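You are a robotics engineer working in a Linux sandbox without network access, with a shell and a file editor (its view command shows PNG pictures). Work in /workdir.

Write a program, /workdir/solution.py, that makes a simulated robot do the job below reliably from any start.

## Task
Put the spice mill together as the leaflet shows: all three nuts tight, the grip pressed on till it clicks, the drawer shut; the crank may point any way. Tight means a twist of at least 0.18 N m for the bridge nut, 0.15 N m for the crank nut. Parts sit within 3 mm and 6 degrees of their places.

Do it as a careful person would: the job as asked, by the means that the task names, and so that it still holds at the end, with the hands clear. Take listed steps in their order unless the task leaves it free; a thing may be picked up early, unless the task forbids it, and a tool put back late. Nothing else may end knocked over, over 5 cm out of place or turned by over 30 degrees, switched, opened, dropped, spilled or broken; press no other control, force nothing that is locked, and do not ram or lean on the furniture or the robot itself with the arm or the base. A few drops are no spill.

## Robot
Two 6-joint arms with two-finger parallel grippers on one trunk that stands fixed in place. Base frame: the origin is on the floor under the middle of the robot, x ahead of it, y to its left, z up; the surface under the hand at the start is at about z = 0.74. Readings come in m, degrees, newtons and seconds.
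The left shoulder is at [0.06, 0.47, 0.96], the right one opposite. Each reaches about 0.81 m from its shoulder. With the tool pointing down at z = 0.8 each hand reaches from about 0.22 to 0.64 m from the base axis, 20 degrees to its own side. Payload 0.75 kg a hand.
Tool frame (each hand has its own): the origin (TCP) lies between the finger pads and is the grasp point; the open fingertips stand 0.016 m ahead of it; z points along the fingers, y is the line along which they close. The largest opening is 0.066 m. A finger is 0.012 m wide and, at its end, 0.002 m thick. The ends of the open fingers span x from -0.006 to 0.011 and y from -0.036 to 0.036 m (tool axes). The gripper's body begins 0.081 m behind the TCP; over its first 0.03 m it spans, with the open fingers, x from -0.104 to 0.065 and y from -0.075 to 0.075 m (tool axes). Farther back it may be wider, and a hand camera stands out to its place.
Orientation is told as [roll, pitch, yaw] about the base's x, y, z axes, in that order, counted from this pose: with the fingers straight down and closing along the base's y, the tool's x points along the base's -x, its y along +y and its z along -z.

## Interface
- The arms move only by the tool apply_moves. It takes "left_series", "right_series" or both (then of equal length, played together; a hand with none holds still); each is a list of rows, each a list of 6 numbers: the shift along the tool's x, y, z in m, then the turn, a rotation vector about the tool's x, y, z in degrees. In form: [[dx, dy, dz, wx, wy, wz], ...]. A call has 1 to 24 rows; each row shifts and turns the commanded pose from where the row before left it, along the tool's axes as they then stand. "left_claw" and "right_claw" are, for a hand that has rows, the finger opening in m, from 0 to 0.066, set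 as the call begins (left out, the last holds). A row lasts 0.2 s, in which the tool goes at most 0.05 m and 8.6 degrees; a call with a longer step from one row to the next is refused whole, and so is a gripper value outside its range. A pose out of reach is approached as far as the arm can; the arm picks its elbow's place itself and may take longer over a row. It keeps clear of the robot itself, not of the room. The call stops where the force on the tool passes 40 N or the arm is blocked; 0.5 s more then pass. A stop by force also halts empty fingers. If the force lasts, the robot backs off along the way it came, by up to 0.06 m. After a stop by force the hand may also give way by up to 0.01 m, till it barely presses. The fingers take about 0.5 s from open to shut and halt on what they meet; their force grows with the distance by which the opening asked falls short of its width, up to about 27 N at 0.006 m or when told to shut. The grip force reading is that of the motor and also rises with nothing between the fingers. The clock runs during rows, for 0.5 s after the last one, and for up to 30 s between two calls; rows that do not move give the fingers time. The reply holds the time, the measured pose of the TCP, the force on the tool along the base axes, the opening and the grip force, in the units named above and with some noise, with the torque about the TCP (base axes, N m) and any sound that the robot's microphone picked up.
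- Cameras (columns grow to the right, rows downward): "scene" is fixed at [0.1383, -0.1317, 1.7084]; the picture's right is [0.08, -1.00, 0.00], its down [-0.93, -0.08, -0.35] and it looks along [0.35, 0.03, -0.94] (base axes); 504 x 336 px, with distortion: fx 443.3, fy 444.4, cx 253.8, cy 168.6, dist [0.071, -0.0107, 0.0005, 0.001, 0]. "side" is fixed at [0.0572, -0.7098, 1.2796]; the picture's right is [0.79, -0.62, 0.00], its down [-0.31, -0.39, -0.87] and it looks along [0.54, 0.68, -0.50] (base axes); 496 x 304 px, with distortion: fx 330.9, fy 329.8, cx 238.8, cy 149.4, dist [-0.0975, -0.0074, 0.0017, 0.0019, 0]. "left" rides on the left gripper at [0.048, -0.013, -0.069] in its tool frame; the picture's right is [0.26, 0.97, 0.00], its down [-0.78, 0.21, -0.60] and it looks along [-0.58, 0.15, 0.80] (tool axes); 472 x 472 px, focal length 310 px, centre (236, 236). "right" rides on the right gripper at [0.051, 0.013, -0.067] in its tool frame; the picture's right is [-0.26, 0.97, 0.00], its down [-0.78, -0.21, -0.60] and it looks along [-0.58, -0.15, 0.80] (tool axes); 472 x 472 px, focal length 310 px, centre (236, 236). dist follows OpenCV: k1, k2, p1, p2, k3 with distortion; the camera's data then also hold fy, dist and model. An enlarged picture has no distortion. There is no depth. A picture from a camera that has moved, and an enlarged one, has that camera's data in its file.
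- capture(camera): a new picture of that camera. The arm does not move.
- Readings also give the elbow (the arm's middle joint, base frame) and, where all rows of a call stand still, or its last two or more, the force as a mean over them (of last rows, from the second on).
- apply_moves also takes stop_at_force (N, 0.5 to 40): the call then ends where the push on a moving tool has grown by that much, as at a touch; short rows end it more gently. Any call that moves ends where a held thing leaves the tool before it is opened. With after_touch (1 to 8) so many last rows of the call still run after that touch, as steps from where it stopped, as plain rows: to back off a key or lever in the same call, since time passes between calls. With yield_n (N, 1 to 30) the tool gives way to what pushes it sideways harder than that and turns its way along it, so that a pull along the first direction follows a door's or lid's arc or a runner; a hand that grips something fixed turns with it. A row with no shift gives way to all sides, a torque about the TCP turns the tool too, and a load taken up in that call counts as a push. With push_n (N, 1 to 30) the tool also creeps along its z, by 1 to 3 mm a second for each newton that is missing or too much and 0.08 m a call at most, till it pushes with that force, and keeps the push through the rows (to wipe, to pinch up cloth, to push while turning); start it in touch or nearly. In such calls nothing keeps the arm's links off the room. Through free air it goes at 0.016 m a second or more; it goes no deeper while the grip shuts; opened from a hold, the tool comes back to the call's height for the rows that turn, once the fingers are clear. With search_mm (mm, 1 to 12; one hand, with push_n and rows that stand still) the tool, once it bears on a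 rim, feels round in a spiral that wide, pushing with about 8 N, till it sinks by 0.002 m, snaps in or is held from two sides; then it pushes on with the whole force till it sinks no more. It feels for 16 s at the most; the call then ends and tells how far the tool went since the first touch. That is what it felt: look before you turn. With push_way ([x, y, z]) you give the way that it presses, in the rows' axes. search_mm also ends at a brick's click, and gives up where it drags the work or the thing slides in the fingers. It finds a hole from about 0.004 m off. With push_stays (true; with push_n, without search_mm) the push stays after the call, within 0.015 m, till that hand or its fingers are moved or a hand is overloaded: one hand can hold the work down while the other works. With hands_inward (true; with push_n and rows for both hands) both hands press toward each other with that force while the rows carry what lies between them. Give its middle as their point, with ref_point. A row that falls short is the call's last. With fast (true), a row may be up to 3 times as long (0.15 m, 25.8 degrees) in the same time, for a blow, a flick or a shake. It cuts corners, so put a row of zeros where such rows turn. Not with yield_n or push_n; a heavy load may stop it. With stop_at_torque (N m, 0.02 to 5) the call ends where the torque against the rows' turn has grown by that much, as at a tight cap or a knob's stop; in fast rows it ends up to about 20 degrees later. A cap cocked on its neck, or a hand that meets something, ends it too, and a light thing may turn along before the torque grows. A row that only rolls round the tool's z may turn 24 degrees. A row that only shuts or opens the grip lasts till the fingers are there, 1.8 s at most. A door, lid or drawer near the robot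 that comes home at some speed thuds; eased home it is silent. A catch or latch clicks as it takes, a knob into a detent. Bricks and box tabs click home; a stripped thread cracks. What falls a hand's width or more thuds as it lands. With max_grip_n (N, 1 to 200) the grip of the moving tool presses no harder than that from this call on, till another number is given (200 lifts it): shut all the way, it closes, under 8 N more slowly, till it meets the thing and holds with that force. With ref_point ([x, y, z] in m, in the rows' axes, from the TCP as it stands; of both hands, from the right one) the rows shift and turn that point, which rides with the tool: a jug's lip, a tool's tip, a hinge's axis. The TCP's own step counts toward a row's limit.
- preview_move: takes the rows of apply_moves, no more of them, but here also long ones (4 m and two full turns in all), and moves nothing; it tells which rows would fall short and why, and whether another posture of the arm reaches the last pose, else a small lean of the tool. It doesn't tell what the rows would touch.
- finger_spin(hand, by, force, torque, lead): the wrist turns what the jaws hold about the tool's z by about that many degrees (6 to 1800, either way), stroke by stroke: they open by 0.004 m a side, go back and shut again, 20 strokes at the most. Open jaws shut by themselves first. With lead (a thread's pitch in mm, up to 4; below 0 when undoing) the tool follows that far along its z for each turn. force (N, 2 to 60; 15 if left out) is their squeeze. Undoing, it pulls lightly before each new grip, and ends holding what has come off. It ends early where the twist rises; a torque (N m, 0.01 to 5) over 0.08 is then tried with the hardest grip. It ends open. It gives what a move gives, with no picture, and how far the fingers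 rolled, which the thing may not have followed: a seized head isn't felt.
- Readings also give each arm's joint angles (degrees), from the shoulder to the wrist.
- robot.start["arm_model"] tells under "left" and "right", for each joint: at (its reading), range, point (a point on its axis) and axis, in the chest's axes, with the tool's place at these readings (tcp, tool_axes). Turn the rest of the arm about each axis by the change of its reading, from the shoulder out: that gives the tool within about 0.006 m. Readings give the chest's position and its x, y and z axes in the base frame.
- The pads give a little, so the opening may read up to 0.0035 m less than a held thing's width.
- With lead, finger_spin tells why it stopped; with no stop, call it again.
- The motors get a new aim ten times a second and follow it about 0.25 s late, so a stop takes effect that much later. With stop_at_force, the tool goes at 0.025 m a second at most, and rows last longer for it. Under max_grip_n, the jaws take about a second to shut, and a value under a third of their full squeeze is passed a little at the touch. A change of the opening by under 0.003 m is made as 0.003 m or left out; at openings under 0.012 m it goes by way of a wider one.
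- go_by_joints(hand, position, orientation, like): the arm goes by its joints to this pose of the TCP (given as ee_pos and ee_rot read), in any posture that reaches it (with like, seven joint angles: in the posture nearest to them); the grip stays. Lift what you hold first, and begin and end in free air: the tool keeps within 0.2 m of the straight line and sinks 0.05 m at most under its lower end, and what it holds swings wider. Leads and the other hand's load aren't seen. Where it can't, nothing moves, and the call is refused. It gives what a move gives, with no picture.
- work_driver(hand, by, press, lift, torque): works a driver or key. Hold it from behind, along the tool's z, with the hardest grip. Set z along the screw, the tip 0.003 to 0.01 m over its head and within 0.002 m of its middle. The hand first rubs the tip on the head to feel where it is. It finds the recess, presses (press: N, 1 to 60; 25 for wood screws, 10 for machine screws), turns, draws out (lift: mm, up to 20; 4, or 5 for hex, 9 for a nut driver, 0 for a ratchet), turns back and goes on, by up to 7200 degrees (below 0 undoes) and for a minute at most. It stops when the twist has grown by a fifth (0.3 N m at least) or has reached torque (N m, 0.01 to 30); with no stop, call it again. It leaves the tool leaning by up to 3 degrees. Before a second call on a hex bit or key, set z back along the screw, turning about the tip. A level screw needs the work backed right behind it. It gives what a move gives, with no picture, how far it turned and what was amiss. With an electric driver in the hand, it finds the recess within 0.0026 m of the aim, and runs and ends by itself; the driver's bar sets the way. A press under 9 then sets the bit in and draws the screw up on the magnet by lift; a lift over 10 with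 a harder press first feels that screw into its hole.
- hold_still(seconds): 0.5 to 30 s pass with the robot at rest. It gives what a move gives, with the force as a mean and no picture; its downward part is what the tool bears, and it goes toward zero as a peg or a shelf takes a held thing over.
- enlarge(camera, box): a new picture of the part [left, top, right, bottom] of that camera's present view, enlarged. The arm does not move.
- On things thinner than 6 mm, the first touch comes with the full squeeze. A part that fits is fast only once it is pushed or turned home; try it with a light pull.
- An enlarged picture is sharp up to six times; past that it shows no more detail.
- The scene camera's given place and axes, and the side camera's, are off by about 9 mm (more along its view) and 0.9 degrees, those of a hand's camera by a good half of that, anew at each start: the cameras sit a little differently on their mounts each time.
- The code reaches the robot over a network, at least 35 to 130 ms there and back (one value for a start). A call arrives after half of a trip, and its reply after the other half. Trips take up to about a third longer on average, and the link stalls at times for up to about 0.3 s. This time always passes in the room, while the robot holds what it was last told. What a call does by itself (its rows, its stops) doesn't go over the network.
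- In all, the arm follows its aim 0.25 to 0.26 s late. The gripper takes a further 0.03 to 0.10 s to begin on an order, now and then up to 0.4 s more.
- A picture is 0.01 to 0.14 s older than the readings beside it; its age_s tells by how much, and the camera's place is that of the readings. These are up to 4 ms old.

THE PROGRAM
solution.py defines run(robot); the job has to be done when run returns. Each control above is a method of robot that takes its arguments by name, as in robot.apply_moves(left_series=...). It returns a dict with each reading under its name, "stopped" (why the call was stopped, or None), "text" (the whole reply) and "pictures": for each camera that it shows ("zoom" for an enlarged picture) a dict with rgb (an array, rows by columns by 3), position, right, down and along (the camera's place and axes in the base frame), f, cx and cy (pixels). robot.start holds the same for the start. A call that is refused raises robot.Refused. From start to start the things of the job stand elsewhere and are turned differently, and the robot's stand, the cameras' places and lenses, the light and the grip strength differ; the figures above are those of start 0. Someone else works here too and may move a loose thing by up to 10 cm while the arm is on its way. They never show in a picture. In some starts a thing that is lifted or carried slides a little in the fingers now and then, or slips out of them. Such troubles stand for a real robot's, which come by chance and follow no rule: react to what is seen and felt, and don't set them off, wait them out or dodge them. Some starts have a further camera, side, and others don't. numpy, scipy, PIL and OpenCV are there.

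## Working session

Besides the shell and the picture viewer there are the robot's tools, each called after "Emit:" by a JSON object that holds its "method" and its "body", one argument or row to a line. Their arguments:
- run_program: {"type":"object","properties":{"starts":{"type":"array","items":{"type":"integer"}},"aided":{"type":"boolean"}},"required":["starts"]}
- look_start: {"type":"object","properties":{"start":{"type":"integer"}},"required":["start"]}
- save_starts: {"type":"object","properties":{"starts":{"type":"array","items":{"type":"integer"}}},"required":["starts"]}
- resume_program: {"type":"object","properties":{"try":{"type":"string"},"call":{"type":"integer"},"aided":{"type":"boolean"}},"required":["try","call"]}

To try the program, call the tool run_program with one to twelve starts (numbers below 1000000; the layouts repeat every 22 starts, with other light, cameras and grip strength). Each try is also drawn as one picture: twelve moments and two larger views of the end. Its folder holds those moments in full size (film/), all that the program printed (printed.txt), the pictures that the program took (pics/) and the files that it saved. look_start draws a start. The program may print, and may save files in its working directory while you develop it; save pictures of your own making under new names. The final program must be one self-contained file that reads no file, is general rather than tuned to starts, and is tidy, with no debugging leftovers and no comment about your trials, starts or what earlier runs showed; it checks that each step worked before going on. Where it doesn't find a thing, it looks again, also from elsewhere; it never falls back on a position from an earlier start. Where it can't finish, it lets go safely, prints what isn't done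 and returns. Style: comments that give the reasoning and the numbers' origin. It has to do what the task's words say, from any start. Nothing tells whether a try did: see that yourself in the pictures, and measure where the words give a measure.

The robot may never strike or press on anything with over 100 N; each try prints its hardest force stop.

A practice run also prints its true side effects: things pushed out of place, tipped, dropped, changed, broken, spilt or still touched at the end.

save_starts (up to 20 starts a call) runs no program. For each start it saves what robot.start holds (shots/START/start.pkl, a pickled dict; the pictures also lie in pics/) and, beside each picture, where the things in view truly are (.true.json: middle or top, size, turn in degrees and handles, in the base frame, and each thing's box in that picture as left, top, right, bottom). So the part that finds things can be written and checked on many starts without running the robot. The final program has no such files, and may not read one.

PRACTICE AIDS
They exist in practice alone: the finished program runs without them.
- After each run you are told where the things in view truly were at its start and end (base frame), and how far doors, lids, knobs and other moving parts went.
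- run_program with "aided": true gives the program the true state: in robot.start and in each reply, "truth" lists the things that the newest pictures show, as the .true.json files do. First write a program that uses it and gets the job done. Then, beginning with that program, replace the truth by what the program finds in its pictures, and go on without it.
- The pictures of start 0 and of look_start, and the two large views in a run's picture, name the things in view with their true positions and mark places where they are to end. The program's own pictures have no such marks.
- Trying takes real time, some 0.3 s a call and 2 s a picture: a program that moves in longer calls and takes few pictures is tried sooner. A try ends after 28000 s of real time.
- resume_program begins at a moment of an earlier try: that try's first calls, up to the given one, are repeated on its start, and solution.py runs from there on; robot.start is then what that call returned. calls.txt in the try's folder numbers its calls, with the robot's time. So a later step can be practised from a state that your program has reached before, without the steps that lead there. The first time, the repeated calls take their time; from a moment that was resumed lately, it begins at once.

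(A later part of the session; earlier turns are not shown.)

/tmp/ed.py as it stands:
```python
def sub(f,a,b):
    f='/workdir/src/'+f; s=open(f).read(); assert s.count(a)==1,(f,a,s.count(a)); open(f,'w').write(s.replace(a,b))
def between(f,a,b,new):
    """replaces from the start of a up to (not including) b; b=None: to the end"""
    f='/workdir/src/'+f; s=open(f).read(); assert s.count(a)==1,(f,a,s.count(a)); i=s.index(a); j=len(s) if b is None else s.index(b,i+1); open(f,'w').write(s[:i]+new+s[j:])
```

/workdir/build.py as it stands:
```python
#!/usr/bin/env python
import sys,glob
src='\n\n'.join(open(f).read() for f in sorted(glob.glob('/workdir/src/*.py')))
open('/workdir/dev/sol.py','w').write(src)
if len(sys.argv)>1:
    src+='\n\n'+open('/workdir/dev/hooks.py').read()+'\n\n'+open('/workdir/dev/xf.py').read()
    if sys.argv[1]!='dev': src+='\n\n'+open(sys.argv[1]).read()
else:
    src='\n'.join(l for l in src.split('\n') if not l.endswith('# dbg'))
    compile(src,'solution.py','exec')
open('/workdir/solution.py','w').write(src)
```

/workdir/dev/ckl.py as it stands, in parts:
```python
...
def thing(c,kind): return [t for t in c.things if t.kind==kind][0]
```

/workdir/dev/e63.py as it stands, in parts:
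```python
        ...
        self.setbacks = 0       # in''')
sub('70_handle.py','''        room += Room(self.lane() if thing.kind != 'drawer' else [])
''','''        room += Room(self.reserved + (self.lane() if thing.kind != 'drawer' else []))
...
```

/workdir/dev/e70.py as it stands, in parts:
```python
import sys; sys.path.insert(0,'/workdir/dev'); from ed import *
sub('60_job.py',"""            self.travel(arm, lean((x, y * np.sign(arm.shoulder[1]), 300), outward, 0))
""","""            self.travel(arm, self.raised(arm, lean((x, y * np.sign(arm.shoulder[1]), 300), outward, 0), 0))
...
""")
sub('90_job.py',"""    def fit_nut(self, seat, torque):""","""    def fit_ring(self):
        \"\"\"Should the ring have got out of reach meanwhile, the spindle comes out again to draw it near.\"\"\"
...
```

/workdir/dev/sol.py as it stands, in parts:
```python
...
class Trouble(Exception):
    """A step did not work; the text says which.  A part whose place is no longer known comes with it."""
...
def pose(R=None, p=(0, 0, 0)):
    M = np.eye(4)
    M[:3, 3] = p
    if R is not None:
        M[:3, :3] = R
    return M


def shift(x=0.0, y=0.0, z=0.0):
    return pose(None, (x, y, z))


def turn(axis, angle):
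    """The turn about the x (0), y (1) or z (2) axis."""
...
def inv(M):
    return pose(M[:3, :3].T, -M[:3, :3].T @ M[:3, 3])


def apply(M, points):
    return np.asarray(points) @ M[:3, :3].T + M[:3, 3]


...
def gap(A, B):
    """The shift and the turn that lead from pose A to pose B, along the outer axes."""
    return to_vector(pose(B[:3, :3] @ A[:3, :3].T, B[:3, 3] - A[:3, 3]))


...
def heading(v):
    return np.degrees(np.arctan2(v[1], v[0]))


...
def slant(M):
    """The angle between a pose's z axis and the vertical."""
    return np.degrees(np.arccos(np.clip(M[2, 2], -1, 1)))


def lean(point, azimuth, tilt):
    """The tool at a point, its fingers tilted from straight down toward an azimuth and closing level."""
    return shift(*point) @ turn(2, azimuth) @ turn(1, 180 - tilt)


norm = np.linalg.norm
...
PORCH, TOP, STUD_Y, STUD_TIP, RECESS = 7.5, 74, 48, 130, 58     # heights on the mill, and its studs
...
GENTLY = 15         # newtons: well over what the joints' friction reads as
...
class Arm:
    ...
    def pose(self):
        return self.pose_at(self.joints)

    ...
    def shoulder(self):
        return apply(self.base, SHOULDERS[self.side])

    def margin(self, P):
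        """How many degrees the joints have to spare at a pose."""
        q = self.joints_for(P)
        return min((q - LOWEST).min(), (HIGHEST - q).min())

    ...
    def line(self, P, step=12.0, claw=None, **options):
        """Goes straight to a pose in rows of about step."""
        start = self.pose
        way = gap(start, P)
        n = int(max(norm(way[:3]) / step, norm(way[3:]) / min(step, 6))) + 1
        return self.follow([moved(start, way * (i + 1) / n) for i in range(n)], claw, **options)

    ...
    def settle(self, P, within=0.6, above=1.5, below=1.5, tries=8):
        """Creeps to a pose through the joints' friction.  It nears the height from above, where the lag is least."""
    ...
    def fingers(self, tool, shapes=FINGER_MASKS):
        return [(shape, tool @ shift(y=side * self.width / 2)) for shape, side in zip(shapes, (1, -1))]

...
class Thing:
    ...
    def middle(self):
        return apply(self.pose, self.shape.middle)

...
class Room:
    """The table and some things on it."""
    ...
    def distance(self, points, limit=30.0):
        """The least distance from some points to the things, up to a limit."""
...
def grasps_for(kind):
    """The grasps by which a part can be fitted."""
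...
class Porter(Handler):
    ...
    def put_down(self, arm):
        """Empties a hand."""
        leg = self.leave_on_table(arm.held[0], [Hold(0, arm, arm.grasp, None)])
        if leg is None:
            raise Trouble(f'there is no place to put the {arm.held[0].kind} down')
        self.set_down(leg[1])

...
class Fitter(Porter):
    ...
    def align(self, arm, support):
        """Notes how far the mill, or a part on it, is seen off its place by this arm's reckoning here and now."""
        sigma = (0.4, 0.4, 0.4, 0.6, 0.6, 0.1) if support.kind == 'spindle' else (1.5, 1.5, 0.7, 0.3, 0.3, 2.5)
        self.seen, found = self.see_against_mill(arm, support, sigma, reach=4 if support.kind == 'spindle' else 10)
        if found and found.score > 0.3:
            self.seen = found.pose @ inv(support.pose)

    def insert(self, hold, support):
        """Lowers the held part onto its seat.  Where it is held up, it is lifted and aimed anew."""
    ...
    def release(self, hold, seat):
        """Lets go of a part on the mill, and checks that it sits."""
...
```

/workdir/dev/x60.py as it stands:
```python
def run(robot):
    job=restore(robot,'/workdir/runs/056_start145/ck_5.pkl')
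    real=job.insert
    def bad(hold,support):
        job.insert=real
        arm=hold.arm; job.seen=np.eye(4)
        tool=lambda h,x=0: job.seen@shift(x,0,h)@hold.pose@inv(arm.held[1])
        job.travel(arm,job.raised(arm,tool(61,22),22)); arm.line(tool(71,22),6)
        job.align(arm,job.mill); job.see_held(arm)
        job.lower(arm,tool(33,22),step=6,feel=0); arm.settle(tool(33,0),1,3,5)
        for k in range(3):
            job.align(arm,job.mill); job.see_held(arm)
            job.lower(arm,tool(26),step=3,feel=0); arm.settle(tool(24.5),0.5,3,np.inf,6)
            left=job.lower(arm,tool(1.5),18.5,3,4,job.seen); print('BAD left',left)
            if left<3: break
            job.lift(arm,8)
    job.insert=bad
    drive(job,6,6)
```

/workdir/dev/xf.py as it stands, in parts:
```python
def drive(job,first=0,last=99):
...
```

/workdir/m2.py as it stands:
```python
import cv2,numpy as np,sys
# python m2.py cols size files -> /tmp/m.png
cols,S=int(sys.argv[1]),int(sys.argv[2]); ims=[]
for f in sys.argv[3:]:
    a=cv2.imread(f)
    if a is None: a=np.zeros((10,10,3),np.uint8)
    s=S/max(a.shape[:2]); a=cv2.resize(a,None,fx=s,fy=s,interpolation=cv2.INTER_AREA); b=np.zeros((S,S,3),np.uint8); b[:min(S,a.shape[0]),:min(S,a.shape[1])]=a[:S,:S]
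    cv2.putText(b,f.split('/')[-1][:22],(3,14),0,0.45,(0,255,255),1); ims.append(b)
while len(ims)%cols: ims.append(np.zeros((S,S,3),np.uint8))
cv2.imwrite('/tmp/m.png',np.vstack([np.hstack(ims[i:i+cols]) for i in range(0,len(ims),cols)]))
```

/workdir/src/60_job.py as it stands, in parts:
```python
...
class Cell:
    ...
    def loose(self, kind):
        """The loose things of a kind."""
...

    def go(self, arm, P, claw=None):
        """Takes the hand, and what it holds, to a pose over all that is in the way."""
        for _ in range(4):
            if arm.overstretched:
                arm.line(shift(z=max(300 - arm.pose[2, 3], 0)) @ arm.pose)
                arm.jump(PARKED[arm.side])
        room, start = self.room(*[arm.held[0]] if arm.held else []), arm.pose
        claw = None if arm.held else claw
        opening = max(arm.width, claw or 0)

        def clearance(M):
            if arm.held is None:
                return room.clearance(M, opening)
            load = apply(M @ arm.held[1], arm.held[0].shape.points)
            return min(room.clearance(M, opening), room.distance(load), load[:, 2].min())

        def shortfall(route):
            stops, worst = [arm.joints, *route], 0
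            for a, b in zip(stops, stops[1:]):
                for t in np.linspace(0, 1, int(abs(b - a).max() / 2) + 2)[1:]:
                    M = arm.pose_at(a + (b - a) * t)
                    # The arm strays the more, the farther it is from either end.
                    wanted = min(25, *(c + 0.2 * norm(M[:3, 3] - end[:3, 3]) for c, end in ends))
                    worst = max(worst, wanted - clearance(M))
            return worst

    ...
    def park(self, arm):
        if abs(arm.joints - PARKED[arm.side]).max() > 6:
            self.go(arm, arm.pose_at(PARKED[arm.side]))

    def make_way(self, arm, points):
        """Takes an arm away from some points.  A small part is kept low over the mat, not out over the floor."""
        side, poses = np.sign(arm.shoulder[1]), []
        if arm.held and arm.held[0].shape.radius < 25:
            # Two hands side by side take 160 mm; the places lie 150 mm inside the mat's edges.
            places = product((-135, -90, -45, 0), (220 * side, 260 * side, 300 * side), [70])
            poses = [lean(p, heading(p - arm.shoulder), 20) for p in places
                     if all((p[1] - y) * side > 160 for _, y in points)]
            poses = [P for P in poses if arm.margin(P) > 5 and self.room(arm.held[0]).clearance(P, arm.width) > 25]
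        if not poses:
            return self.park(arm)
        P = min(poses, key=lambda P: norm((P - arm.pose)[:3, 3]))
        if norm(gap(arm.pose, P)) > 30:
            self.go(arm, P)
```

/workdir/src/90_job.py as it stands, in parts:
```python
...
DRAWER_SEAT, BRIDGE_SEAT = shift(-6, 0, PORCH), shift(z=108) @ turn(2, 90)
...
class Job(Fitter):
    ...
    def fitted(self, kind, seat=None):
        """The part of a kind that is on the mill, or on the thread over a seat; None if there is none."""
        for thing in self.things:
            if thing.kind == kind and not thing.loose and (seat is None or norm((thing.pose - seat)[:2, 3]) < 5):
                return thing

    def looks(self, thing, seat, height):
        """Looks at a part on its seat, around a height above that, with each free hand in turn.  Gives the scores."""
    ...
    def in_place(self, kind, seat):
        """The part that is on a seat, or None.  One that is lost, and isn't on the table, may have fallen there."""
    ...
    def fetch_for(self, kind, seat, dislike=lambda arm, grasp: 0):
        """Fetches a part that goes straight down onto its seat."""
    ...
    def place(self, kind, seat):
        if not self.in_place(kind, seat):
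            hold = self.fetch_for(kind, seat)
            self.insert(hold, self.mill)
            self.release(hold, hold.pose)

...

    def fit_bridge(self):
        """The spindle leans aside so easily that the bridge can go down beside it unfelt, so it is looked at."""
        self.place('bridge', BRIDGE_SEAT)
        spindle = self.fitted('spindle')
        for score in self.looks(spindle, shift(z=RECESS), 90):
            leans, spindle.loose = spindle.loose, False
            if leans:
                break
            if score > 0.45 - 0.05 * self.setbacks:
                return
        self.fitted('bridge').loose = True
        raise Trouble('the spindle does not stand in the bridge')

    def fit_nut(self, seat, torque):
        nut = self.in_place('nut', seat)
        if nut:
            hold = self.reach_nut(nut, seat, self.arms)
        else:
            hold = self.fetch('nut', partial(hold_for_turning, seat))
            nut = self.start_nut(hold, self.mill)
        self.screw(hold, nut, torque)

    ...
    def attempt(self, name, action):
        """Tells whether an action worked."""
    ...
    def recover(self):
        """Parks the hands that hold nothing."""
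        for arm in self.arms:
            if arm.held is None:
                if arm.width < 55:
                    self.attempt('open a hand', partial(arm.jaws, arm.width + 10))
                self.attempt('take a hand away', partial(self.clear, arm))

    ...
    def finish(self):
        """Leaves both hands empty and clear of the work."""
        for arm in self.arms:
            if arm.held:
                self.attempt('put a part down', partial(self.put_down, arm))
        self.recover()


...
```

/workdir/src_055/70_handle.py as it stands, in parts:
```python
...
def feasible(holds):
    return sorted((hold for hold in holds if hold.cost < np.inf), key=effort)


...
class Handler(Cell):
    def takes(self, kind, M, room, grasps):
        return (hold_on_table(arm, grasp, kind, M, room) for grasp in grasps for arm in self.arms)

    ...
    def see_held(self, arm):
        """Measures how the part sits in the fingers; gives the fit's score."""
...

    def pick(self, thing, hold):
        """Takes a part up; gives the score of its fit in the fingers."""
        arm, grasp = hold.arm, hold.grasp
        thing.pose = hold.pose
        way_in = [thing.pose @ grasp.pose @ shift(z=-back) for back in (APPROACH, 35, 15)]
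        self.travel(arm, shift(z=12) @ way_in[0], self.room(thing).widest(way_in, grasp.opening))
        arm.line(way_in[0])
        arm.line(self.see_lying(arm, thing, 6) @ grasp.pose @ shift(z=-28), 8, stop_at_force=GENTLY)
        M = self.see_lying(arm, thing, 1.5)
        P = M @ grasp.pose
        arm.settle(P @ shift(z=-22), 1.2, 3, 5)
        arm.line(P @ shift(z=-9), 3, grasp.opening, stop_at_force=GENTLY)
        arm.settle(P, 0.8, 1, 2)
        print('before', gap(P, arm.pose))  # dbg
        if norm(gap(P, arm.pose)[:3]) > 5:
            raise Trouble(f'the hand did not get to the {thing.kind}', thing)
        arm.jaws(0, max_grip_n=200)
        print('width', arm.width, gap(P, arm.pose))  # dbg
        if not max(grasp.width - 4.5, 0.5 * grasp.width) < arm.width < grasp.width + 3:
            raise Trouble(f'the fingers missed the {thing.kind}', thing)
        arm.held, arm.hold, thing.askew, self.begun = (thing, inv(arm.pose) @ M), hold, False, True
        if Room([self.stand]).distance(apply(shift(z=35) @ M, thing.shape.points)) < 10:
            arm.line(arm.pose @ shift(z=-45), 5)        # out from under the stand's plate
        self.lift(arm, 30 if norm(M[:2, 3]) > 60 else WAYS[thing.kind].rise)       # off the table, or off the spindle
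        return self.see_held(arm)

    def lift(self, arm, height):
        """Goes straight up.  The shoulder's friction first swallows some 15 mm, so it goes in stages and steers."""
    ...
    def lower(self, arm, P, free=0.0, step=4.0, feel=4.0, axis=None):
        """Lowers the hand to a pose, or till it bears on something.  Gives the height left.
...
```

Emit:
{"method": "resume_program", "body": {
  "try": "056_start145",
  "call": 403
}}

```text
start 145: the program ran to its end; ended at 2076 s after 1518 calls; force stops 0; side effects: none; picture: runs/057_start145/film.png
truly, at the start (base frame, m): spice drawer middle [0.341, -0.128, 0.756], turned -39.0 degrees; burr spindle middle [0.629, 0.074, 0.805], turned -82.0 degrees; ring burr middle [0.509, 0.185, 0.753], turned 153.0 degrees; copper hopper middle [0.471, 0.302, 0.757], turned -138.0 degrees; mill bridge middle [0.413, 0.011, 0.747], turned 78.0 degrees; mill crank middle [0.617, -0.451, 0.752], turned 64.0 degrees; bridge nut middle [0.509, -0.229, 0.748], turned 111.0 degrees; bridge nut middle [0.45, -0.436, 0.748], turned 89.0 degrees; crank nut middle [0.583, -0.296, 0.749], turned -42.0 degrees; crank grip middle [0.471, -0.295, 0.752], turned 136.0 degrees; spindle block middle [0.629, 0.074, 0.749], turned -82.0 degrees; steel infuser middle [0.447, 0.41, 0.763], turned -90.0 degrees; drip dish middle [0.337, 0.44, 0.748], turned -90.0 degrees
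truly, at the end (base frame, m): spice drawer middle [0.521, -0.121, 0.764], turned -90.0 degrees; burr spindle middle [0.521, -0.119, 0.849], turned -101.0 degrees; ring burr middle [0.536, -0.12, 0.811], turned 146.0 degrees; copper hopper middle [0.536, -0.12, 0.831], turned 92.0 degrees; mill bridge middle [0.538, -0.12, 0.857], turned 90.0 degrees; mill crank middle [0.617, -0.451, 0.752], turned 64.0 degrees; bridge nut middle [0.509, -0.229, 0.748], turned 111.0 degrees; bridge nut middle [0.45, -0.436, 0.748], turned 89.0 degrees; crank nut middle [0.583, -0.296, 0.749], turned -42.0 degrees; crank grip middle [0.471, -0.295, 0.752], turned 136.0 degrees; tank lid middle [0.322, 0.62, 0.753], turned -90.0 degrees; drip dish middle [0.337, 0.44, 0.748], turned -90.0 degrees; small oak shelf middle [0.439, 0.56, 0.747], turned -90.0 degrees; steel infuser middle [0.447, 0.41, 0.763], turned -90.0 degrees; water tank middle [0.577, 0.49, 0.791], turned -90.0 degrees; amber brewing glass middle [0.577, 0.57, 0.781], turned -90.0 degrees
.1]
    sink [ 0.56  0.66  5.43  0.2  -0.44  0.21] 0 [ 0.2 -0.2  0.3]
    sink [-0.28  0.52 -0.05 -0.11  0.38  0.04] 0 [-0.6 -0.4 -1.3]
    sink [ 1.21 -0.29  5.88 -0.2   0.02  0.11] 0 [ 1.8 -0.3 -0.6]
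    sink [ 0.15 -1.31  1.8  -0.3   0.2  -0.09] 0 [ 1.   1.3 -0.6]
    sink [ 0.01 -1.   -0.69 -0.29  0.19 -0.28] 0 [1.  0.8 0.1]
  LEFT bridge 36 -0.7 [ 0.01 -1.   -0.69 -0.29  0.19 -0.28]
   see 1890 bridge 0.83 n262 d [ 0.13 -0.07  0.06 -0.12  0.3  -0.29]
   see 1890 bridge 0.83 n262 d [ 0.13 -0.07  0.06 -0.12  0.29 -0.29]
  FOLLOWED [-0.48 -1.2  -0.9  -0.45  0.46 -0.56]
   see 1891 mill 0.81 n127 d [-0.7   0.34 -0.28  0.03  0.15  0.01]
   see 1892 bridge 0.77 n239 d [-0.22 -0.03  0.02 -0.   -0.09  0.27]
   see 1892 bridge 0.77 n239 d [-0.22 -0.03  0.02 -0.   -0.08  0.27]
    sink [ 0.89 -1.09  2.82 -0.16  0.15 -0.09] 0 [ 0.7  0.3 -0.7]
    sink [ 1.36 -0.58 -0.1   0.04 -0.21  0.29] 0 [ 1.4  1.  -1.6]
    sink [ 0.95  1.14 21.58  0.26 -0.4  -0.05] 2.9 [1.1 0.9 0. ]
    sink [ 0.12 -0.11 16.71 -0.05  0.25  0.  ] 0 [-3.3 -2.2 -1.1]
    sink [ 0.3   0.6  15.29  0.05  0.25  0.01] 0 [ 1.  -0.5 -0.1]
    sink [ 0.8   0.5  14.89  0.05  0.16  0.07] 2.6 [-1.4 -1.2  1.6]
    sink [ 0.14 -0.72  9.25 -0.35  0.51 -0.27] 0 [-3.3 -2.4  0.1]
    sink [ 0.44 -0.63  8.16 -0.45  0.52 -0.17] 0 [-0.9 -0.8  0. ]
    sink [ 1.02 -0.22  5.56 -0.45  0.34  0.07] 0 [-1.8 -1.4  0.9]
    sink [ 1.3  -0.01  4.65 -0.35  0.24  0.04] 2.1 [-0.9 -0.6  2.3]
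    sink [ 1.28  0.08  2.45 -0.35  0.34  0.08] 0 [-0.3 -2.6  3.4]
    sink [ 1.34 -0.11  0.82 -0.14  0.35  0.1 ] 0 [-0.2 -0.7  4.8]
  LEFT bridge 22 0.8 [ 1.34 -0.11  0.82 -0.14  0.35  0.1 ]
   see 1911 bridge 0.71 n223 d [ 0.01 -0.06  0.08 -0.07 -0.17  0.  ]
   see 1911 bridge 0.71 n223 d [ 0.01 -0.06  0.08 -0.07 -0.17  0.  ]
  FOLLOWED [ 0.83  0.02  0.72 -0.2   0.08  0.03]
   see 1915 mill 0.75 n178 d [-0.6  -0.12  0.02  0.2   0.15 -0.04]
   see 1915 bridge 0.91 n156 d [ 0.75 -0.36  3.61 -2.34 -5.59  0.03]
  SEATED bridge 0.91 156 [ 0.74 -0.35  3.61 -2.33 -5.59  0.04]
   see 1917 mill 0.78 n101 d [ 0.37 -1.13 -0.8  -0.1   0.11 -0.05]
   see 1918 spindle 0.12 n63 d [-0.39  0.2  -0.15  0.92  0.44 -0.02]
   see 1919 mill 0.82 n105 d [ 1.01 -0.74 -0.43 -0.08  0.04 -0.09]
   see 1920 spindle 0.70 n67 d [  2.03   4.25  -3.56  -0.73 -16.16   0.02]
  SEATED spindle 0.7 67 [  2.02   4.26  -3.55  -0.7  -16.17  -0.01]
Trying to put the bridge on: the spindle does not stand in the bridge.
GAVE UP put the bridge on
END t 2076.0 calls 1921 wall 2110
```

```bash
cd /workdir; grep -h "Trying\|SEATED\|PLAN\|BAD\|LEFT" runs/057_start145/printed.txt | cut -c1-120 | head -30; cd runs/057_start145; ls d*spindle.jpg | head -4; ls d*mill.jpg | sed -n '1,14p' | tr '\n' ' '
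```

```text
PLAN bridge right 0.2 1.2 [-3.08  0.   20.46] 20 [  0.    0.  109.5   0.    0.   90. ]
BAD left 1.43520114189144
  SEATED bridge 0.82 168 [ 0.85 -0.45  1.49 -0.48 -0.02 -0.16]
  SEATED spindle 0.68 67 [  1.96   4.19  -3.23  -0.6  -16.66   0.03]
Trying to put the bridge on: the spindle does not stand in the bridge.
PLAN bridge right 1.5 1.1 [-17.08   0.    20.46] 20 [  0.    0.  109.5   0.    0.   90. ]
  LEFT bridge 55.5 1.1 [ 0.32 -0.31  1.07  0.14  0.42  0.12]
  LEFT bridge 36 0.7 [-0.08 -0.35  0.7  -0.11  0.35 -0.24]
  LEFT bridge 22 1.1 [ 0.65 -0.87  1.14  0.13 -0.17 -0.23]
  SEATED bridge 0.9 168 [ 0.85 -0.59  4.64 -1.41 -5.97 -0.04]
  SEATED spindle 0.77 66 [  2.05   4.2   -2.84   0.76 -15.84  -0.04]
Trying to put the bridge on: the spindle does not stand in the bridge.
PLAN bridge right 1.5 1.1 [-17.08   0.    20.46] 20 [  0.    0.  109.5   0.    0.   90. ]
  LEFT bridge 55.5 1.0 [ 0.86 -0.73  1.04 -0.18 -0.15 -0.01]
  LEFT bridge 36 -2.5 [ 0.69 -1.18 -2.54 -0.25  0.82 -0.08]
  LEFT bridge 22 2.3 [ 0.89 -0.2   2.34  0.43 -0.29 -0.23]
  SEATED bridge 0.84 172 [ 0.7  -0.54  6.19 -1.1  -6.08 -0.11]
Trying to put the bridge on: the bridge sits askew.
PLAN bridge right 1.2 1.2 [-18.5    0.    19.79] 30 [  0.    0.  109.5   0.    0.   90. ]
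  LEFT bridge 55.5 0.6 [-0.66 -0.54  0.6  -0.01  0.15 -0.08]
  LEFT bridge 36 0.3 [-0.41 -0.68  0.32 -0.1  -0.19  0.14]
  LEFT bridge 22 1.1 [ 1.02 -0.68  1.12  0.14 -0.09 -0.68]
  SEATED bridge 0.84 170 [ 0.67 -0.63  4.58  0.09 -3.32 -0.21]
  SEATED spindle 0.78 65 [  1.88   3.75  -2.29   0.48 -15.83  -0.03]
Trying to put the bridge on: the spindle does not stand in the bridge.
PLAN bridge right 1.5 1.1 [-17.08   0.    20.46] 20 [  0.    0.  109.5   0.    0.   90. ]
  LEFT bridge 55.5 -1.3 [ 0.92 -0.36 -1.3  -1.39  1.64  0.58]
  LEFT bridge 36 -7.5 [-0.15 -1.4  -7.45  0.09  0.08 -0.18]
  LEFT bridge 22 -0.9 [ 1.27 -0.55 -0.93 -0.    0.08 -0.51]
  SEATED bridge 0.91 157 [ 0.74 -0.69  3.93 -0.28 -5.86 -0.03]
d0480_spindle.jpg
d0482_spindle.jpg
d0558_spindle.jpg
d0560_spindle.jpg
d0434_mill.jpg d0449_mill.jpg d0476_mill.jpg d0479_mill.jpg d0481_mill.jpg d0513_mill.jpg d0524_mill.jpg d0534_mill.jpg d0555_mill.jpg d0557_mill.jpg d0559_mill.jpg d0593_mill.jpg d0607_mill.jpg d0616_mill.jpg 
```

```bash
cd /workdir/runs/057_start145; python /workdir/m2.py 3 440 d0481_mill.jpg d0482_spindle.jpg d0513_mill.jpg d0524_mill.jpg d0534_mill.jpg d0560_spindle.jpg
```

```text
(no output)
```

View /tmp/m.png

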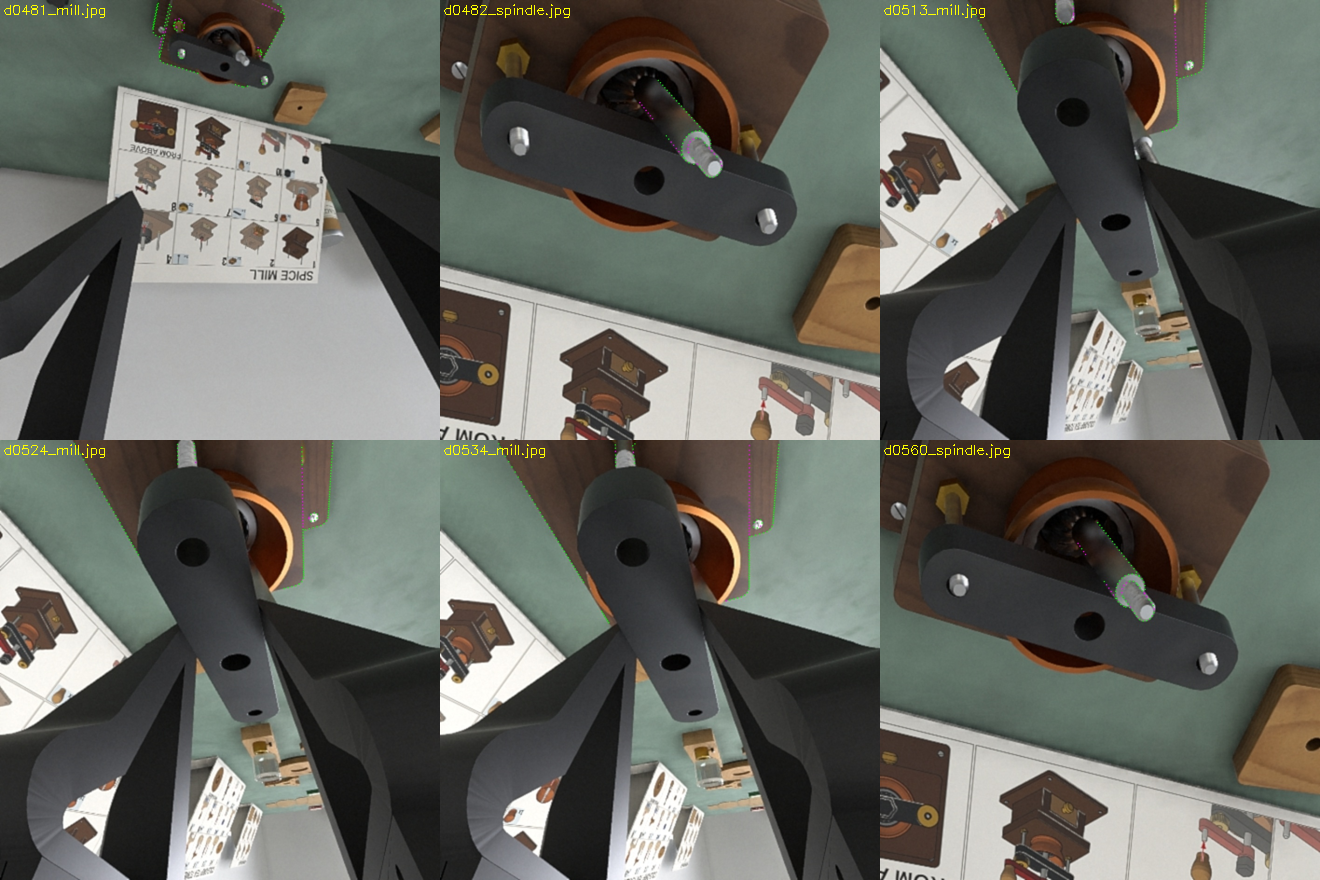

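```bash
cd /workdir; sed -n 1,75p src/75_clear.py
```

```text
# ---------------------------------------------------------------------------------------------------------------
# Parts that are in the way, have fallen over, or lie where no hand can take them
# ---------------------------------------------------------------------------------------------------------------

SHOVE = 54          # the longest push between two looks: a pushed part soon veers off


def pushed(thing, start, direction, radius):
    """The poses of a part, each 2 mm, as a round peg goes against it in a straight line.

    The part slides and turns as the table's friction, spread evenly under it, lets it; the peg slips along it
    where it would have to push more than 25 degrees off the edge's normal.
    """
    hull = cv2.convexHull(np.float32(apply(thing.pose, thing.shape.points)[:, :2]))[:, 0]
    edge = level(np.vstack([np.linspace(a, b, int(norm(b - a)) + 2)[1:] for a, b in zip(hull, np.roll(hull, 1, 0))]), 0)
    spread, M = 0.5 * ((edge - edge.mean(0)) ** 2).sum(1).mean(), np.eye(4)
    for step in count():
        peg, points = start + 2 * step * direction, apply(M, edge)
        contact, middle = points[norm(points - peg, axis=1).argmin()], points.mean(0)
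        if norm(contact - peg) < radius:
            lever = np.cross((0, 0, 1), contact - middle)
            give, normal = np.eye(3) + np.outer(lever, lever) / spread, (contact - peg) / norm(contact - peg)
            angle = np.clip(wrap(heading(np.linalg.solve(give, direction)) - heading(normal)), -25, 25)
            force = apply(turn(2, angle), normal)
            force *= (radius - norm(contact - peg)) / max(normal @ give @ force, 0.5)
            M = shift(*middle + force) @ turn(2, np.degrees(lever @ force / spread)) @ shift(*-middle) @ M
        yield M @ thing.pose


class Porter(Handler):
    def within_reach(self, kind, M, room, limit=np.inf):
        return any(effort(hold) < limit for hold in self.takes(kind, M, room, rough_grasps(kind)))

    def leave_on_table(self, thing, takes):
        """One of some holds, and a hold that leaves the part on a free patch, as near to its first rest as can be."""
        kind, room = thing.kind, self.room(thing)
        for more, arms in product((0, 25, 40, 55, 70, 90), (self.arms, [takes[0].arm])):
            pitch = abs(RESTS[kind][0][0] - more)
            sides = {(pitch, 0), (-pitch, 0), (0, pitch), (0, -pitch)} if len(spins(kind)) < 3 else [(pitch, 0)]
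            legs = [(take, hold_on_table(take.arm, take.grasp, kind, M, room, 0.75 if more else 0.3))
                    for tilts in sides for M in self.free_places(thing, tilts, *arms, spots=4) for take in takes]
            best = min(legs, key=lambda leg: effort(*leg), default=None)
            if best and effort(*best) < np.inf:
                return best

    def put_aside(self, thing):
        """Moves a part to a free patch; tells whether there was a way to."""
        def awkward(take):
            # A hand tilts by some 55 degrees; a grasp farther than that from the part's top can't set it upright.
            return effort(take) + max(125 - slant(take.grasp.pose), 0) / 10 * (RESTS[thing.kind][0][0] == 0)

        if not thing.sure:
            self.inspect(thing)
        takes = feasible(self.takes(thing.kind, thing.pose, self.room(thing), rough_grasps(thing.kind)))
        takes.sort(key=awkward)
        # Besides the best takes, one of each other sort is tried: with a shallow one the hand can roll farthest.
        others = {take.grasp.cost: take for take in reversed(takes[5:])}.values()
        leg = takes and self.leave_on_table(thing, takes[:5] + sorted(others, key=awkward)[:6])
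        if leg:
            self.carry(thing, *leg)
        return bool(leg)

    def carry(self, thing, take, leave):
        print('CARRY', thing.kind, take.arm.side, round(take.cost, 1), round(leave.cost, 1), to_vector(take.grasp.pose), to_vector(leave.pose))  # dbg
        self.pick(thing, take)
        self.set_down(leave)

    def put_down(self, arm):
        """Empties a hand."""
        leg = self.leave_on_table(arm.held[0], [Hold(0, arm, arm.grasp, None)])
        if leg is None:
            raise Trouble(f'there is no place to put the {arm.held[0].kind} down')
        self.set_down(leg[1])

    def pushes(self, thing, arms):
```

```bash
cd /workdir; python - <<'E'
import sys; sys.path.insert(0,'/workdir/dev')
from ed import *
sub('70_handle.py','''    def pick(self, thing, hold):
        """Takes a part up; gives the score of its fit in the fingers."""
''','''    def seize(self, thing, hold):
        """Shuts the fingers on a part where it is."""
''')
sub('70_handle.py','''hold, False, True
        if Room([self.stand])''','''hold, False, True

    def pick(self, thing, hold):
        """Takes a part up; gives the score of its fit in the fingers."""
        self.seize(thing, hold)
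        arm, M = hold.arm, thing.pose
        if Room([self.stand])''')
between('90_job.py','''    def fit_bridge(self):''','''    def fit_nut(self''','''    def stands(self, spindle):
        """Whether the spindle is seen upright.  If it is seen to lean, it gets that pose."""
        for score in self.looks(spindle, shift(z=RECESS), 90):
            leans, spindle.loose = spindle.loose, False
            if leans or score > 0.45 - 0.04 * self.setbacks:
                return not leans

    def straighten(self, spindle):
        """Stands up a spindle that was tipped so far that it stays wedged in the ring."""
        holds = feasible(self.takes('spindle', spindle.pose, self.room(spindle), grasps_for('spindle')))
        if not holds:
            raise Trouble('no hand can reach the spindle')
        hold, arm, spindle.askew = holds[0], holds[0].arm, True
        try:
            self.seize(spindle, hold)
            self.align(arm, self.mill)
            seat = shift(z=RECESS) @ turn(2, heading(spindle.pose[:2, 0]))
            arm.line(self.seen @ seat @ inv(arm.held[1]), 2.5, stop_at_force=GENTLY)
            self.see_held(arm)
            arm.settle(self.seen @ seat @ inv(arm.held[1]), 1, 6, 6)
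            self.lower(arm, self.seen @ shift(z=-4) @ seat @ inv(arm.held[1]), 8, 3, 0)
            self.release(hold, seat)
        except Trouble as trouble:
            raise Trouble(str(trouble)) from None       # it isn't lost, for it is still in the mill
        finally:
            spindle.loose = False

    def fit_bridge(self):
        """The spindle tips so easily that the bridge can go down beside it unfelt, so it is looked at afterwards."""
        spindle = self.fitted('spindle')
        if self.setbacks and not self.stands(spindle) and slant(spindle.pose) > 7:
            bridge = self.in_place('bridge', BRIDGE_SEAT) or self.loose('bridge')[0]
            if bridge.middle[2] > TOP or any(arm.held for arm in self.arms):
                bridge.loose = True
                self.put_down(self.fetch_for('bridge', BRIDGE_SEAT).arm)
            if not self.stands(spindle):
                self.straighten(spindle)
        self.place('bridge', BRIDGE_SEAT)
        if not self.stands(spindle):
            raise Trouble('the spindle was not seen standing in the bridge')

''')
sub('60_job.py','''    def go(self, arm, P, claw=None):''','''    def elbow_room(self, arm, opening):
        """A function that tells how near the hand, and what it holds, comes to anything at a pose."""
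        room = self.room(*[arm.held[0]] if arm.held else [])

        def clearance(M):
            if arm.held is None:
                return room.clearance(M, opening)
            load = apply(M @ arm.held[1], arm.held[0].shape.points)
            return min(room.clearance(M, opening), room.distance(load), load[:, 2].min())

        return clearance

    def go(self, arm, P, claw=None):''')
between('60_job.py','''        room, start = self.room(*[arm.held[0]]''','''        def shortfall(route):''','''        start, claw = arm.pose, None if arm.held else claw
        clearance = self.elbow_room(arm, max(arm.width, claw or 0))

''')
s=open('/workdir/src/60_job.py').read(); i=s.index('    def make_way')
s=s[:i]+'''    def make_way(self, arm, points):
        """Takes an arm away from some points.  A held part is kept low over the mat if it can be, not over the floor."""
        side, poses = np.sign(arm.shoulder[1]), []
        if arm.held:
            size, clearance = arm.held[0].shape.radius, self.elbow_room(arm, arm.width)
            # The places lie 150 mm inside the mat's edges, and two empty hands side by side take 145 mm.
            places = product((-135, -90, -45, 0), (220 * side, 260 * side, 300 * side), [50 + 1.3 * size])
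            poses = [lean(p, heading(p - arm.shoulder), 20) for p in places
                     if all((p[1] - y) * side > 145 + size for _, y in points)]
            poses = [P for P in poses if arm.margin(P) > 5 and clearance(P) > 25]
        if not poses:
            return self.park(arm)
        P = min(poses, key=lambda P: norm((P - arm.pose)[:3, 3]))
        if norm(gap(arm.pose, P)) > 30:
            self.go(arm, P)
'''
open('/workdir/src/60_job.py','w').write(s)
s=open('/workdir/dev/x60.py').read().replace("    drive(job,6,6)\n","""    job.searches=0
    for job.setbacks in range(4):
        if job.attempt('bridge',job.fit_bridge): print('DONE'); break
        job.recover()
    job.finish()
""")
open('/workdir/dev/x60.py','w').write(s)
E
sed -n '/def seize/,/def lift/p' src/70_handle.py; ./build.py dev/x60.py
```

```text
    def seize(self, thing, hold):
        """Shuts the fingers on a part where it is."""
        arm, grasp = hold.arm, hold.grasp
        thing.pose = hold.pose
        way_in = [thing.pose @ grasp.pose @ shift(z=-back) for back in (APPROACH, 35, 15)]
        self.travel(arm, shift(z=12) @ way_in[0], self.room(thing).widest(way_in, grasp.opening))
        arm.line(way_in[0])
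        arm.line(self.see_lying(arm, thing, 6) @ grasp.pose @ shift(z=-28), 8, stop_at_force=GENTLY)
        M = self.see_lying(arm, thing, 1.5)
        P = M @ grasp.pose
        arm.settle(P @ shift(z=-22), 1.2, 3, 5)
        arm.line(P @ shift(z=-9), 3, grasp.opening, stop_at_force=GENTLY)
        arm.settle(P, 0.8, 1, 2)
        print('before', gap(P, arm.pose))  # dbg
        if norm(gap(P, arm.pose)[:3]) > 5:
            raise Trouble(f'the hand did not get to the {thing.kind}', thing)
        arm.jaws(0, max_grip_n=200)
        print('width', arm.width, gap(P, arm.pose))  # dbg
        if not max(grasp.width - 4.5, 0.5 * grasp.width) < arm.width < grasp.width + 3:
            raise Trouble(f'the fingers missed the {thing.kind}', thing)
        arm.held, arm.hold, thing.askew, self.begun = (thing, inv(arm.pose) @ M), hold, False, True

    def pick(self, thing, hold):
        """Takes a part up; gives the score of its fit in the fingers."""
        self.seize(thing, hold)
        arm, M = hold.arm, thing.pose
        if Room([self.stand]).distance(apply(shift(z=35) @ M, thing.shape.points)) < 10:
            arm.line(arm.pose @ shift(z=-45), 5)        # out from under the stand's plate
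        self.lift(arm, 30 if norm(M[:2, 3]) > 60 else WAYS[thing.kind].rise)       # off the table, or off the spindle
        return self.see_held(arm)

    def lift(self, arm, height):
```

Emit:
{"method": "resume_program", "body": {
  "try": "056_start145",
  "call": 403
}}

```text
start 145: the program ran to its end; ended at 749 s after 232 calls; force stops 0; side effects: none; picture: runs/058_start145/film.png
truly, at the start (base frame, m): spice drawer middle [0.341, -0.128, 0.756], turned -39.0 degrees; burr spindle middle [0.629, 0.074, 0.805], turned -82.0 degrees; ring burr middle [0.509, 0.185, 0.753], turned 153.0 degrees; copper hopper middle [0.471, 0.302, 0.757], turned -138.0 degrees; mill bridge middle [0.413, 0.011, 0.747], turned 78.0 degrees; mill crank middle [0.617, -0.451, 0.752], turned 64.0 degrees; bridge nut middle [0.509, -0.229, 0.748], turned 111.0 degrees; bridge nut middle [0.45, -0.436, 0.748], turned 89.0 degrees; crank nut middle [0.583, -0.296, 0.749], turned -42.0 degrees; crank grip middle [0.471, -0.295, 0.752], turned 136.0 degrees; spindle block middle [0.629, 0.074, 0.749], turned -82.0 degrees; steel infuser middle [0.447, 0.41, 0.763], turned -90.0 degrees; drip dish middle [0.337, 0.44, 0.748], turned -90.0 degrees
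truly, at the end (base frame, m): spice drawer middle [0.521, -0.121, 0.764], turned -90.0 degrees; burr spindle middle [0.537, -0.12, 0.846], turned -112.0 degrees; ring burr middle [0.537, -0.12, 0.811], turned 135.0 degrees; copper hopper middle [0.536, -0.12, 0.831], turned 97.0 degrees; mill bridge middle [0.537, -0.12, 0.855], turned 90.0 degrees; mill crank middle [0.617, -0.451, 0.752], turned 64.0 degrees; bridge nut middle [0.509, -0.229, 0.748], turned 111.0 degrees; bridge nut middle [0.45, -0.436, 0.748], turned 89.0 degrees; crank nut middle [0.583, -0.296, 0.749], turned -42.0 degrees; crank grip middle [0.471, -0.295, 0.752], turned 136.0 degrees; tank lid middle [0.322, 0.62, 0.753], turned -90.0 degrees; drip dish middle [0.337, 0.44, 0.748], turned -90.0 degrees; small oak shelf middle [0.439, 0.56, 0.747], turned -90.0 degrees; steel infuser middle [0.447, 0.41, 0.763], turned -90.0 degrees; water tank middle [0.577, 0.49, 0.791], turned -90.0 degrees; amber brewing glass middle [0.577, 0.57, 0.781], turned -90.0 degrees
.6  2.  -0.5]
    sink [ 1.61 -1.37  6.45 -0.36 -0.22 -0.31] 2.5 [ 2.9  2.1 -1.1]
    sink [ 2.28 -0.85  5.93 -0.16 -0.4  -0.38] 5.0 [2.2 1.2 2.1]
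    sink [ 1.6  -1.16  5.92 -0.16 -0.48  0.09] 8.0 [2.5 1.6 1.6]
    sink [ 1.3  -1.06  5.82 -0.16 -0.39  0.03] 10.9 [ 0.1 -0.1  1.1]
    sink [ 1.88 -0.35  5.69  0.04 -0.48 -0.01] 13.8 [ 0.  -1.3  2.5]
    sink [ 1.38 -0.46  5.69  0.04 -0.39  0.03] 16.8 [1.4 0.7 3.9]
    sink [ 1.77 -0.36  5.57  0.13 -0.11 -0.16] 19.6 [-4.8 -3.8  4.5]
    sink [ 2.56  0.06  5.77  0.14 -0.3  -0.34] 22.8 [-0.2 -0.6  8.1]
    sweep [-0.73  2.02  0.08  0.21 -0.01 -0.39] [ 0.6 -1.1 11.2]
    sweep [-3.24  5.52  0.48  0.31  0.06 -0.55] [-0.6 -1.8 10.5]
    sweep [-9.33  8.64 -6.13 -0.4   0.78 -0.04] [ 2.2 -0.8  1. ]
  LEFT bridge 36 -7.1 [-0.91  0.18 -7.05 -0.47  0.34  0.36]
   see 613 bridge 0.91 n226 d [ 0.07 -0.02  0.12 -0.21  0.22 -0.25]
   see 613 bridge 0.91 n226 d [ 0.07 -0.01  0.11 -0.21  0.21 -0.24]
  FOLLOWED [-1.25  0.22 -6.83 -0.64  0.56  0.11]
   see 614 mill 0.81 n119 d [-0.37  0.13 -0.28  0.21  0.15  0.08]
   see 615 bridge 0.90 n222 d [-0.09  0.1  -0.07  0.09 -0.19  0.25]
   see 615 bridge 0.90 n222 d [-0.09  0.1  -0.07  0.09 -0.19  0.26]
    sink [-0.05 -0.37 17.86  0.04  0.24 -0.01] 0 [ 2.3  0.4 -0.3]
    sink [ 0.34 -0.15 17.55  0.15  0.06  0.03] 2.7 [-0.1  0.5  0.4]
    sink [-0.33 -0.76 13.06  0.15  0.06  0.05] 0 [1.8 1.8 0.1]
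    sink [-0.85 -0.96 10.66  0.16  0.07  0.17] 0 [0.2 0.4 0. ]
    sink [ 0.03 -0.64 10.74  0.37 -0.2   0.16] 3.1 [ 0.4  0.4 -0.1]
    sink [-0.86 -1.48  8.78 -0.05  0.34  0.08] 0 [-2.7 -0.5  0.4]
    sink [-0.69 -1.2   4.3  -0.26  0.61  0.09] 0 [-4.  -2.4 -1.1]
    sink [ 0.39 -1.18  3.39 -0.15  0.25  0.25] 2.1 [ 0.7  0.9 -0.3]
    sink [-0.14 -0.78  1.29 -0.15  0.43  0.14] 0 [ 0.9 -0.4  0.5]
    sink [-0.26 -0.89 -0.61 -0.15  0.52  0.08] 0 [ 0.2 -0.5  2.6]
  LEFT bridge 22 -0.6 [-0.26 -0.89 -0.61 -0.15  0.52  0.08]
   see 627 bridge 0.88 n148 d [ 0.14 -0.19 -0.1  -0.01 -0.24 -0.13]
   see 627 bridge 0.88 n148 d [ 0.14 -0.18 -0.11  0.   -0.3  -0.12]
  FOLLOWED [-0.59 -0.76 -0.83 -0.11  0.28 -0.12]
   see 630 mill 0.79 n129 d [-0.21 -0.01 -0.4   0.24  0.1   0.07]
   see 630 bridge 0.88 n142 d [-0.02 -1.02  1.11 -0.43 -0.58 -0.14]
  SEATED bridge 0.88 142 [-0.02 -1.01  1.12 -0.43 -0.58 -0.13]
   see 632 mill 0.82 n102 d [ 0.87 -0.84 -0.54 -0.11  0.02 -0.12]
   see 633 spindle 0.73 n64 d [-0.04  0.47  0.65  0.19 -0.04 -0.  ]
  SEATED spindle 0.73 64 [-0.04  0.47  0.65  0.19 -0.04 -0.  ]
DONE
```

```bash
cd /workdir; grep -h "Trying\|SEATED\|PLAN\|BAD\|LEFT\|DONE\|before\|width\|Error\|  !" runs/058_start145/printed.txt | cut -c1-130 | head -40
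```

```text
PLAN bridge right 0.2 1.2 [-3.08  0.   20.46] 20 [  0.    0.  109.5   0.    0.   90. ]
before [ 0.01  0.21 -1.62  0.29 -0.11  0.01]
width 23.599999999999998 [-0.09  0.01 -1.62  0.29 -0.11  0.01]
BAD left 2.2751196530617506
  SEATED bridge 0.76 178 [ 0.89 -0.08  2.35 -0.41 -0.56 -0.23]
  SEATED spindle 0.75 66 [  1.53   4.28  -1.91  -0.11 -16.52  -0.02]
Trying to bridge: the spindle was not seen standing in the bridge.
  SEATED spindle 0.79 66 [  2.15   4.33  -3.36  -0.61 -16.47  -0.01]
PLAN bridge right 1.5 1.1 [-17.08   0.    20.46] 20 [  0.    0.  109.5   0.    0.   90. ]
before [ 1.32 -0.31  1.76  0.15  0.16 -0.13]
width 23.099999999999998 [0.42 0.08 1.46 0.15 0.26 0.01]
  SEATED spindle 0.63 79 [  1.24   2.71   2.37   0.22 -10.25  -0.05]
before [-0.22 -0.71 -1.48 -0.24  0.03 -0.03]
width 8.8 [-0.71 -0.51 -1.78 -0.15  0.12 -0.18]
  SEATED spindle 0.77 69 [-0.16  0.05  0.63  0.32  0.14  0.  ]
PLAN bridge right 0.0 1.2 [-3.08  0.   20.46] 20 [  0.    0.  109.5   0.    0.   90. ]
before [ 0.77  1.48  0.22  0.43 -0.22 -0.01]
width 23.5 [ 0.78  1.68  0.62  0.42 -0.22 -0.01]
  LEFT bridge 55.5 0.4 [ 0.27  0.19  0.37 -0.3   0.4   0.16]
  LEFT bridge 36 -7.1 [-0.91  0.18 -7.05 -0.47  0.34  0.36]
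  LEFT bridge 22 -0.6 [-0.26 -0.89 -0.61 -0.15  0.52  0.08]
  SEATED bridge 0.88 142 [-0.02 -1.01  1.12 -0.43 -0.58 -0.13]
  SEATED spindle 0.73 64 [-0.04  0.47  0.65  0.19 -0.04 -0.  ]
DONE
```

```bash
cd /workdir; ./build.py; awk 'length>120 {print FNR": "$0}' solution.py; grep -n "dbg\|print(" solution.py; python -c "
import ast,re
s=open('/workdir/solution.py').read(); t=ast.parse(s)
names=[n.name for n in ast.walk(t) if isinstance(n,(ast.FunctionDef,ast.ClassDef))]+[x.id for n in t.body if isinstance(n,ast.Assign) for tg in n.targets for x in ast.walk(tg) if isinstance(x,ast.Name)]+[a.asname or a.name for n in t.body if isinstance(n,(ast.Import,ast.ImportFrom)) for a in n.names]
print([n for n in names if len(re.findall(r'\b'+n+r'\b',s))<2])"; wc solution.py; sed -n 1,201p src/50_survey.py | grep -v "# dbg" | grep -n '#\|"""' | cut -c1-130 | head -60
```

```text
1317:         """Takes an arm away from some points.  A held part is kept low over the mat if it can be, not over the floor."""
2525:            print(f'Trying to {name}: {trouble}.')
2561:    print('Not done: ' + '; '.join(name for name, _ in left) + '.' if left else 'The mill is put together.')
['__add__']
  2561  17708 135898 solution.py
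1:# ---------------------------------------------------------------------------------------------------------------
2:# Searching a whole picture: colour proposes places, the edge fit confirms them
3:# ---------------------------------------------------------------------------------------------------------------
5:TABLE_Z, PLATE_EDGE = 740, 200      # in the base frame: the table's top, and how far the stand's plate reaches
6:# The mill is screwed to the table.  In its frame the mat (x0, x1, y0, y1) ends at a wooden rim in front and on
7:# the right; beyond the other two bounds there are only things that have nothing to do with the job.
10:# Tints as log(red / green), log(blue / green) and log(brightness), each less the mat's, and their spreads.
11:# Taken against the mat they hardly depend on the light or the camera.
17:# After how many degrees an upright thing looks the same again, and in what steps its heading is tried.
20:# The turns (about y, x and z) in which a thing can lie: the faces of its convex hull that are under its weight.
21:# The first is how it is best taken from.  On its side, the star-shaped cap may have rolled to any angle.
28:ASKEW = 5, 5, 4, 8, 8, 8        # the spread of a pose that is none of these rests
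32:    """A thing so tilted on the table, its middle over the origin."""
38:    """After how many degrees about the vertical a thing at a pose looks the same again."""
43:    """One sharp picture without distortion of the scene within some corners (base frame), joined from enlargements."""
51:    tile = size // 4                    # four times enlarged, a pixel is about 0.7 mm
78:    """A view's colours as tints against the mat, at half its size."""
86:        # Left out are the rim, which has the colour of several parts, and the stand's plate, which is as dark as
87:        # others and hangs over the table from 40 to 96 mm up.
96:        """Where the rays through some pixels meet the height z."""
116:        """Rates a fit from 0 to 1: by its edges, the colour within them, and a change of colour outside."""
126:        """Pixels where the colour suggests a thing of a kind, the likeliest first."""
138:        """A pose moved along its line of sight till the thing bears on a floor."""
144:        """The best few of some poses, each slid across the view to where its edges match; none at a blank."""
152:        """The poses of a thing in a rest that is seen at a pixel, at all headings."""
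157:        """The likeliest thing of a kind on the table, in one of its first rests; and the belief."""
174:        """The same for a part that leans on something, or lies on one of some ledges (a thing and its height)."""
192:        """The leaflet stands behind the mill and faces it; it is matched by its outline alone."""
```

```bash
cd /workdir; python - <<'E'
import sys; sys.path.insert(0,'/workdir/dev')
from ed import *
sub('60_job.py','''"""Takes an arm away from some points.  A held part is kept low over the mat if it can be, not over the floor."""''','''"""Takes an arm away from some points.  A held part stays low over the mat if it can, not over the floor."""''')
E
./build.py; awk 'length>120 {print FNR": "$0}' solution.py; python -c "import solution"; cp solution.py dev/pure_059.py; cp -r src src_059
```

```text
(no output)
```

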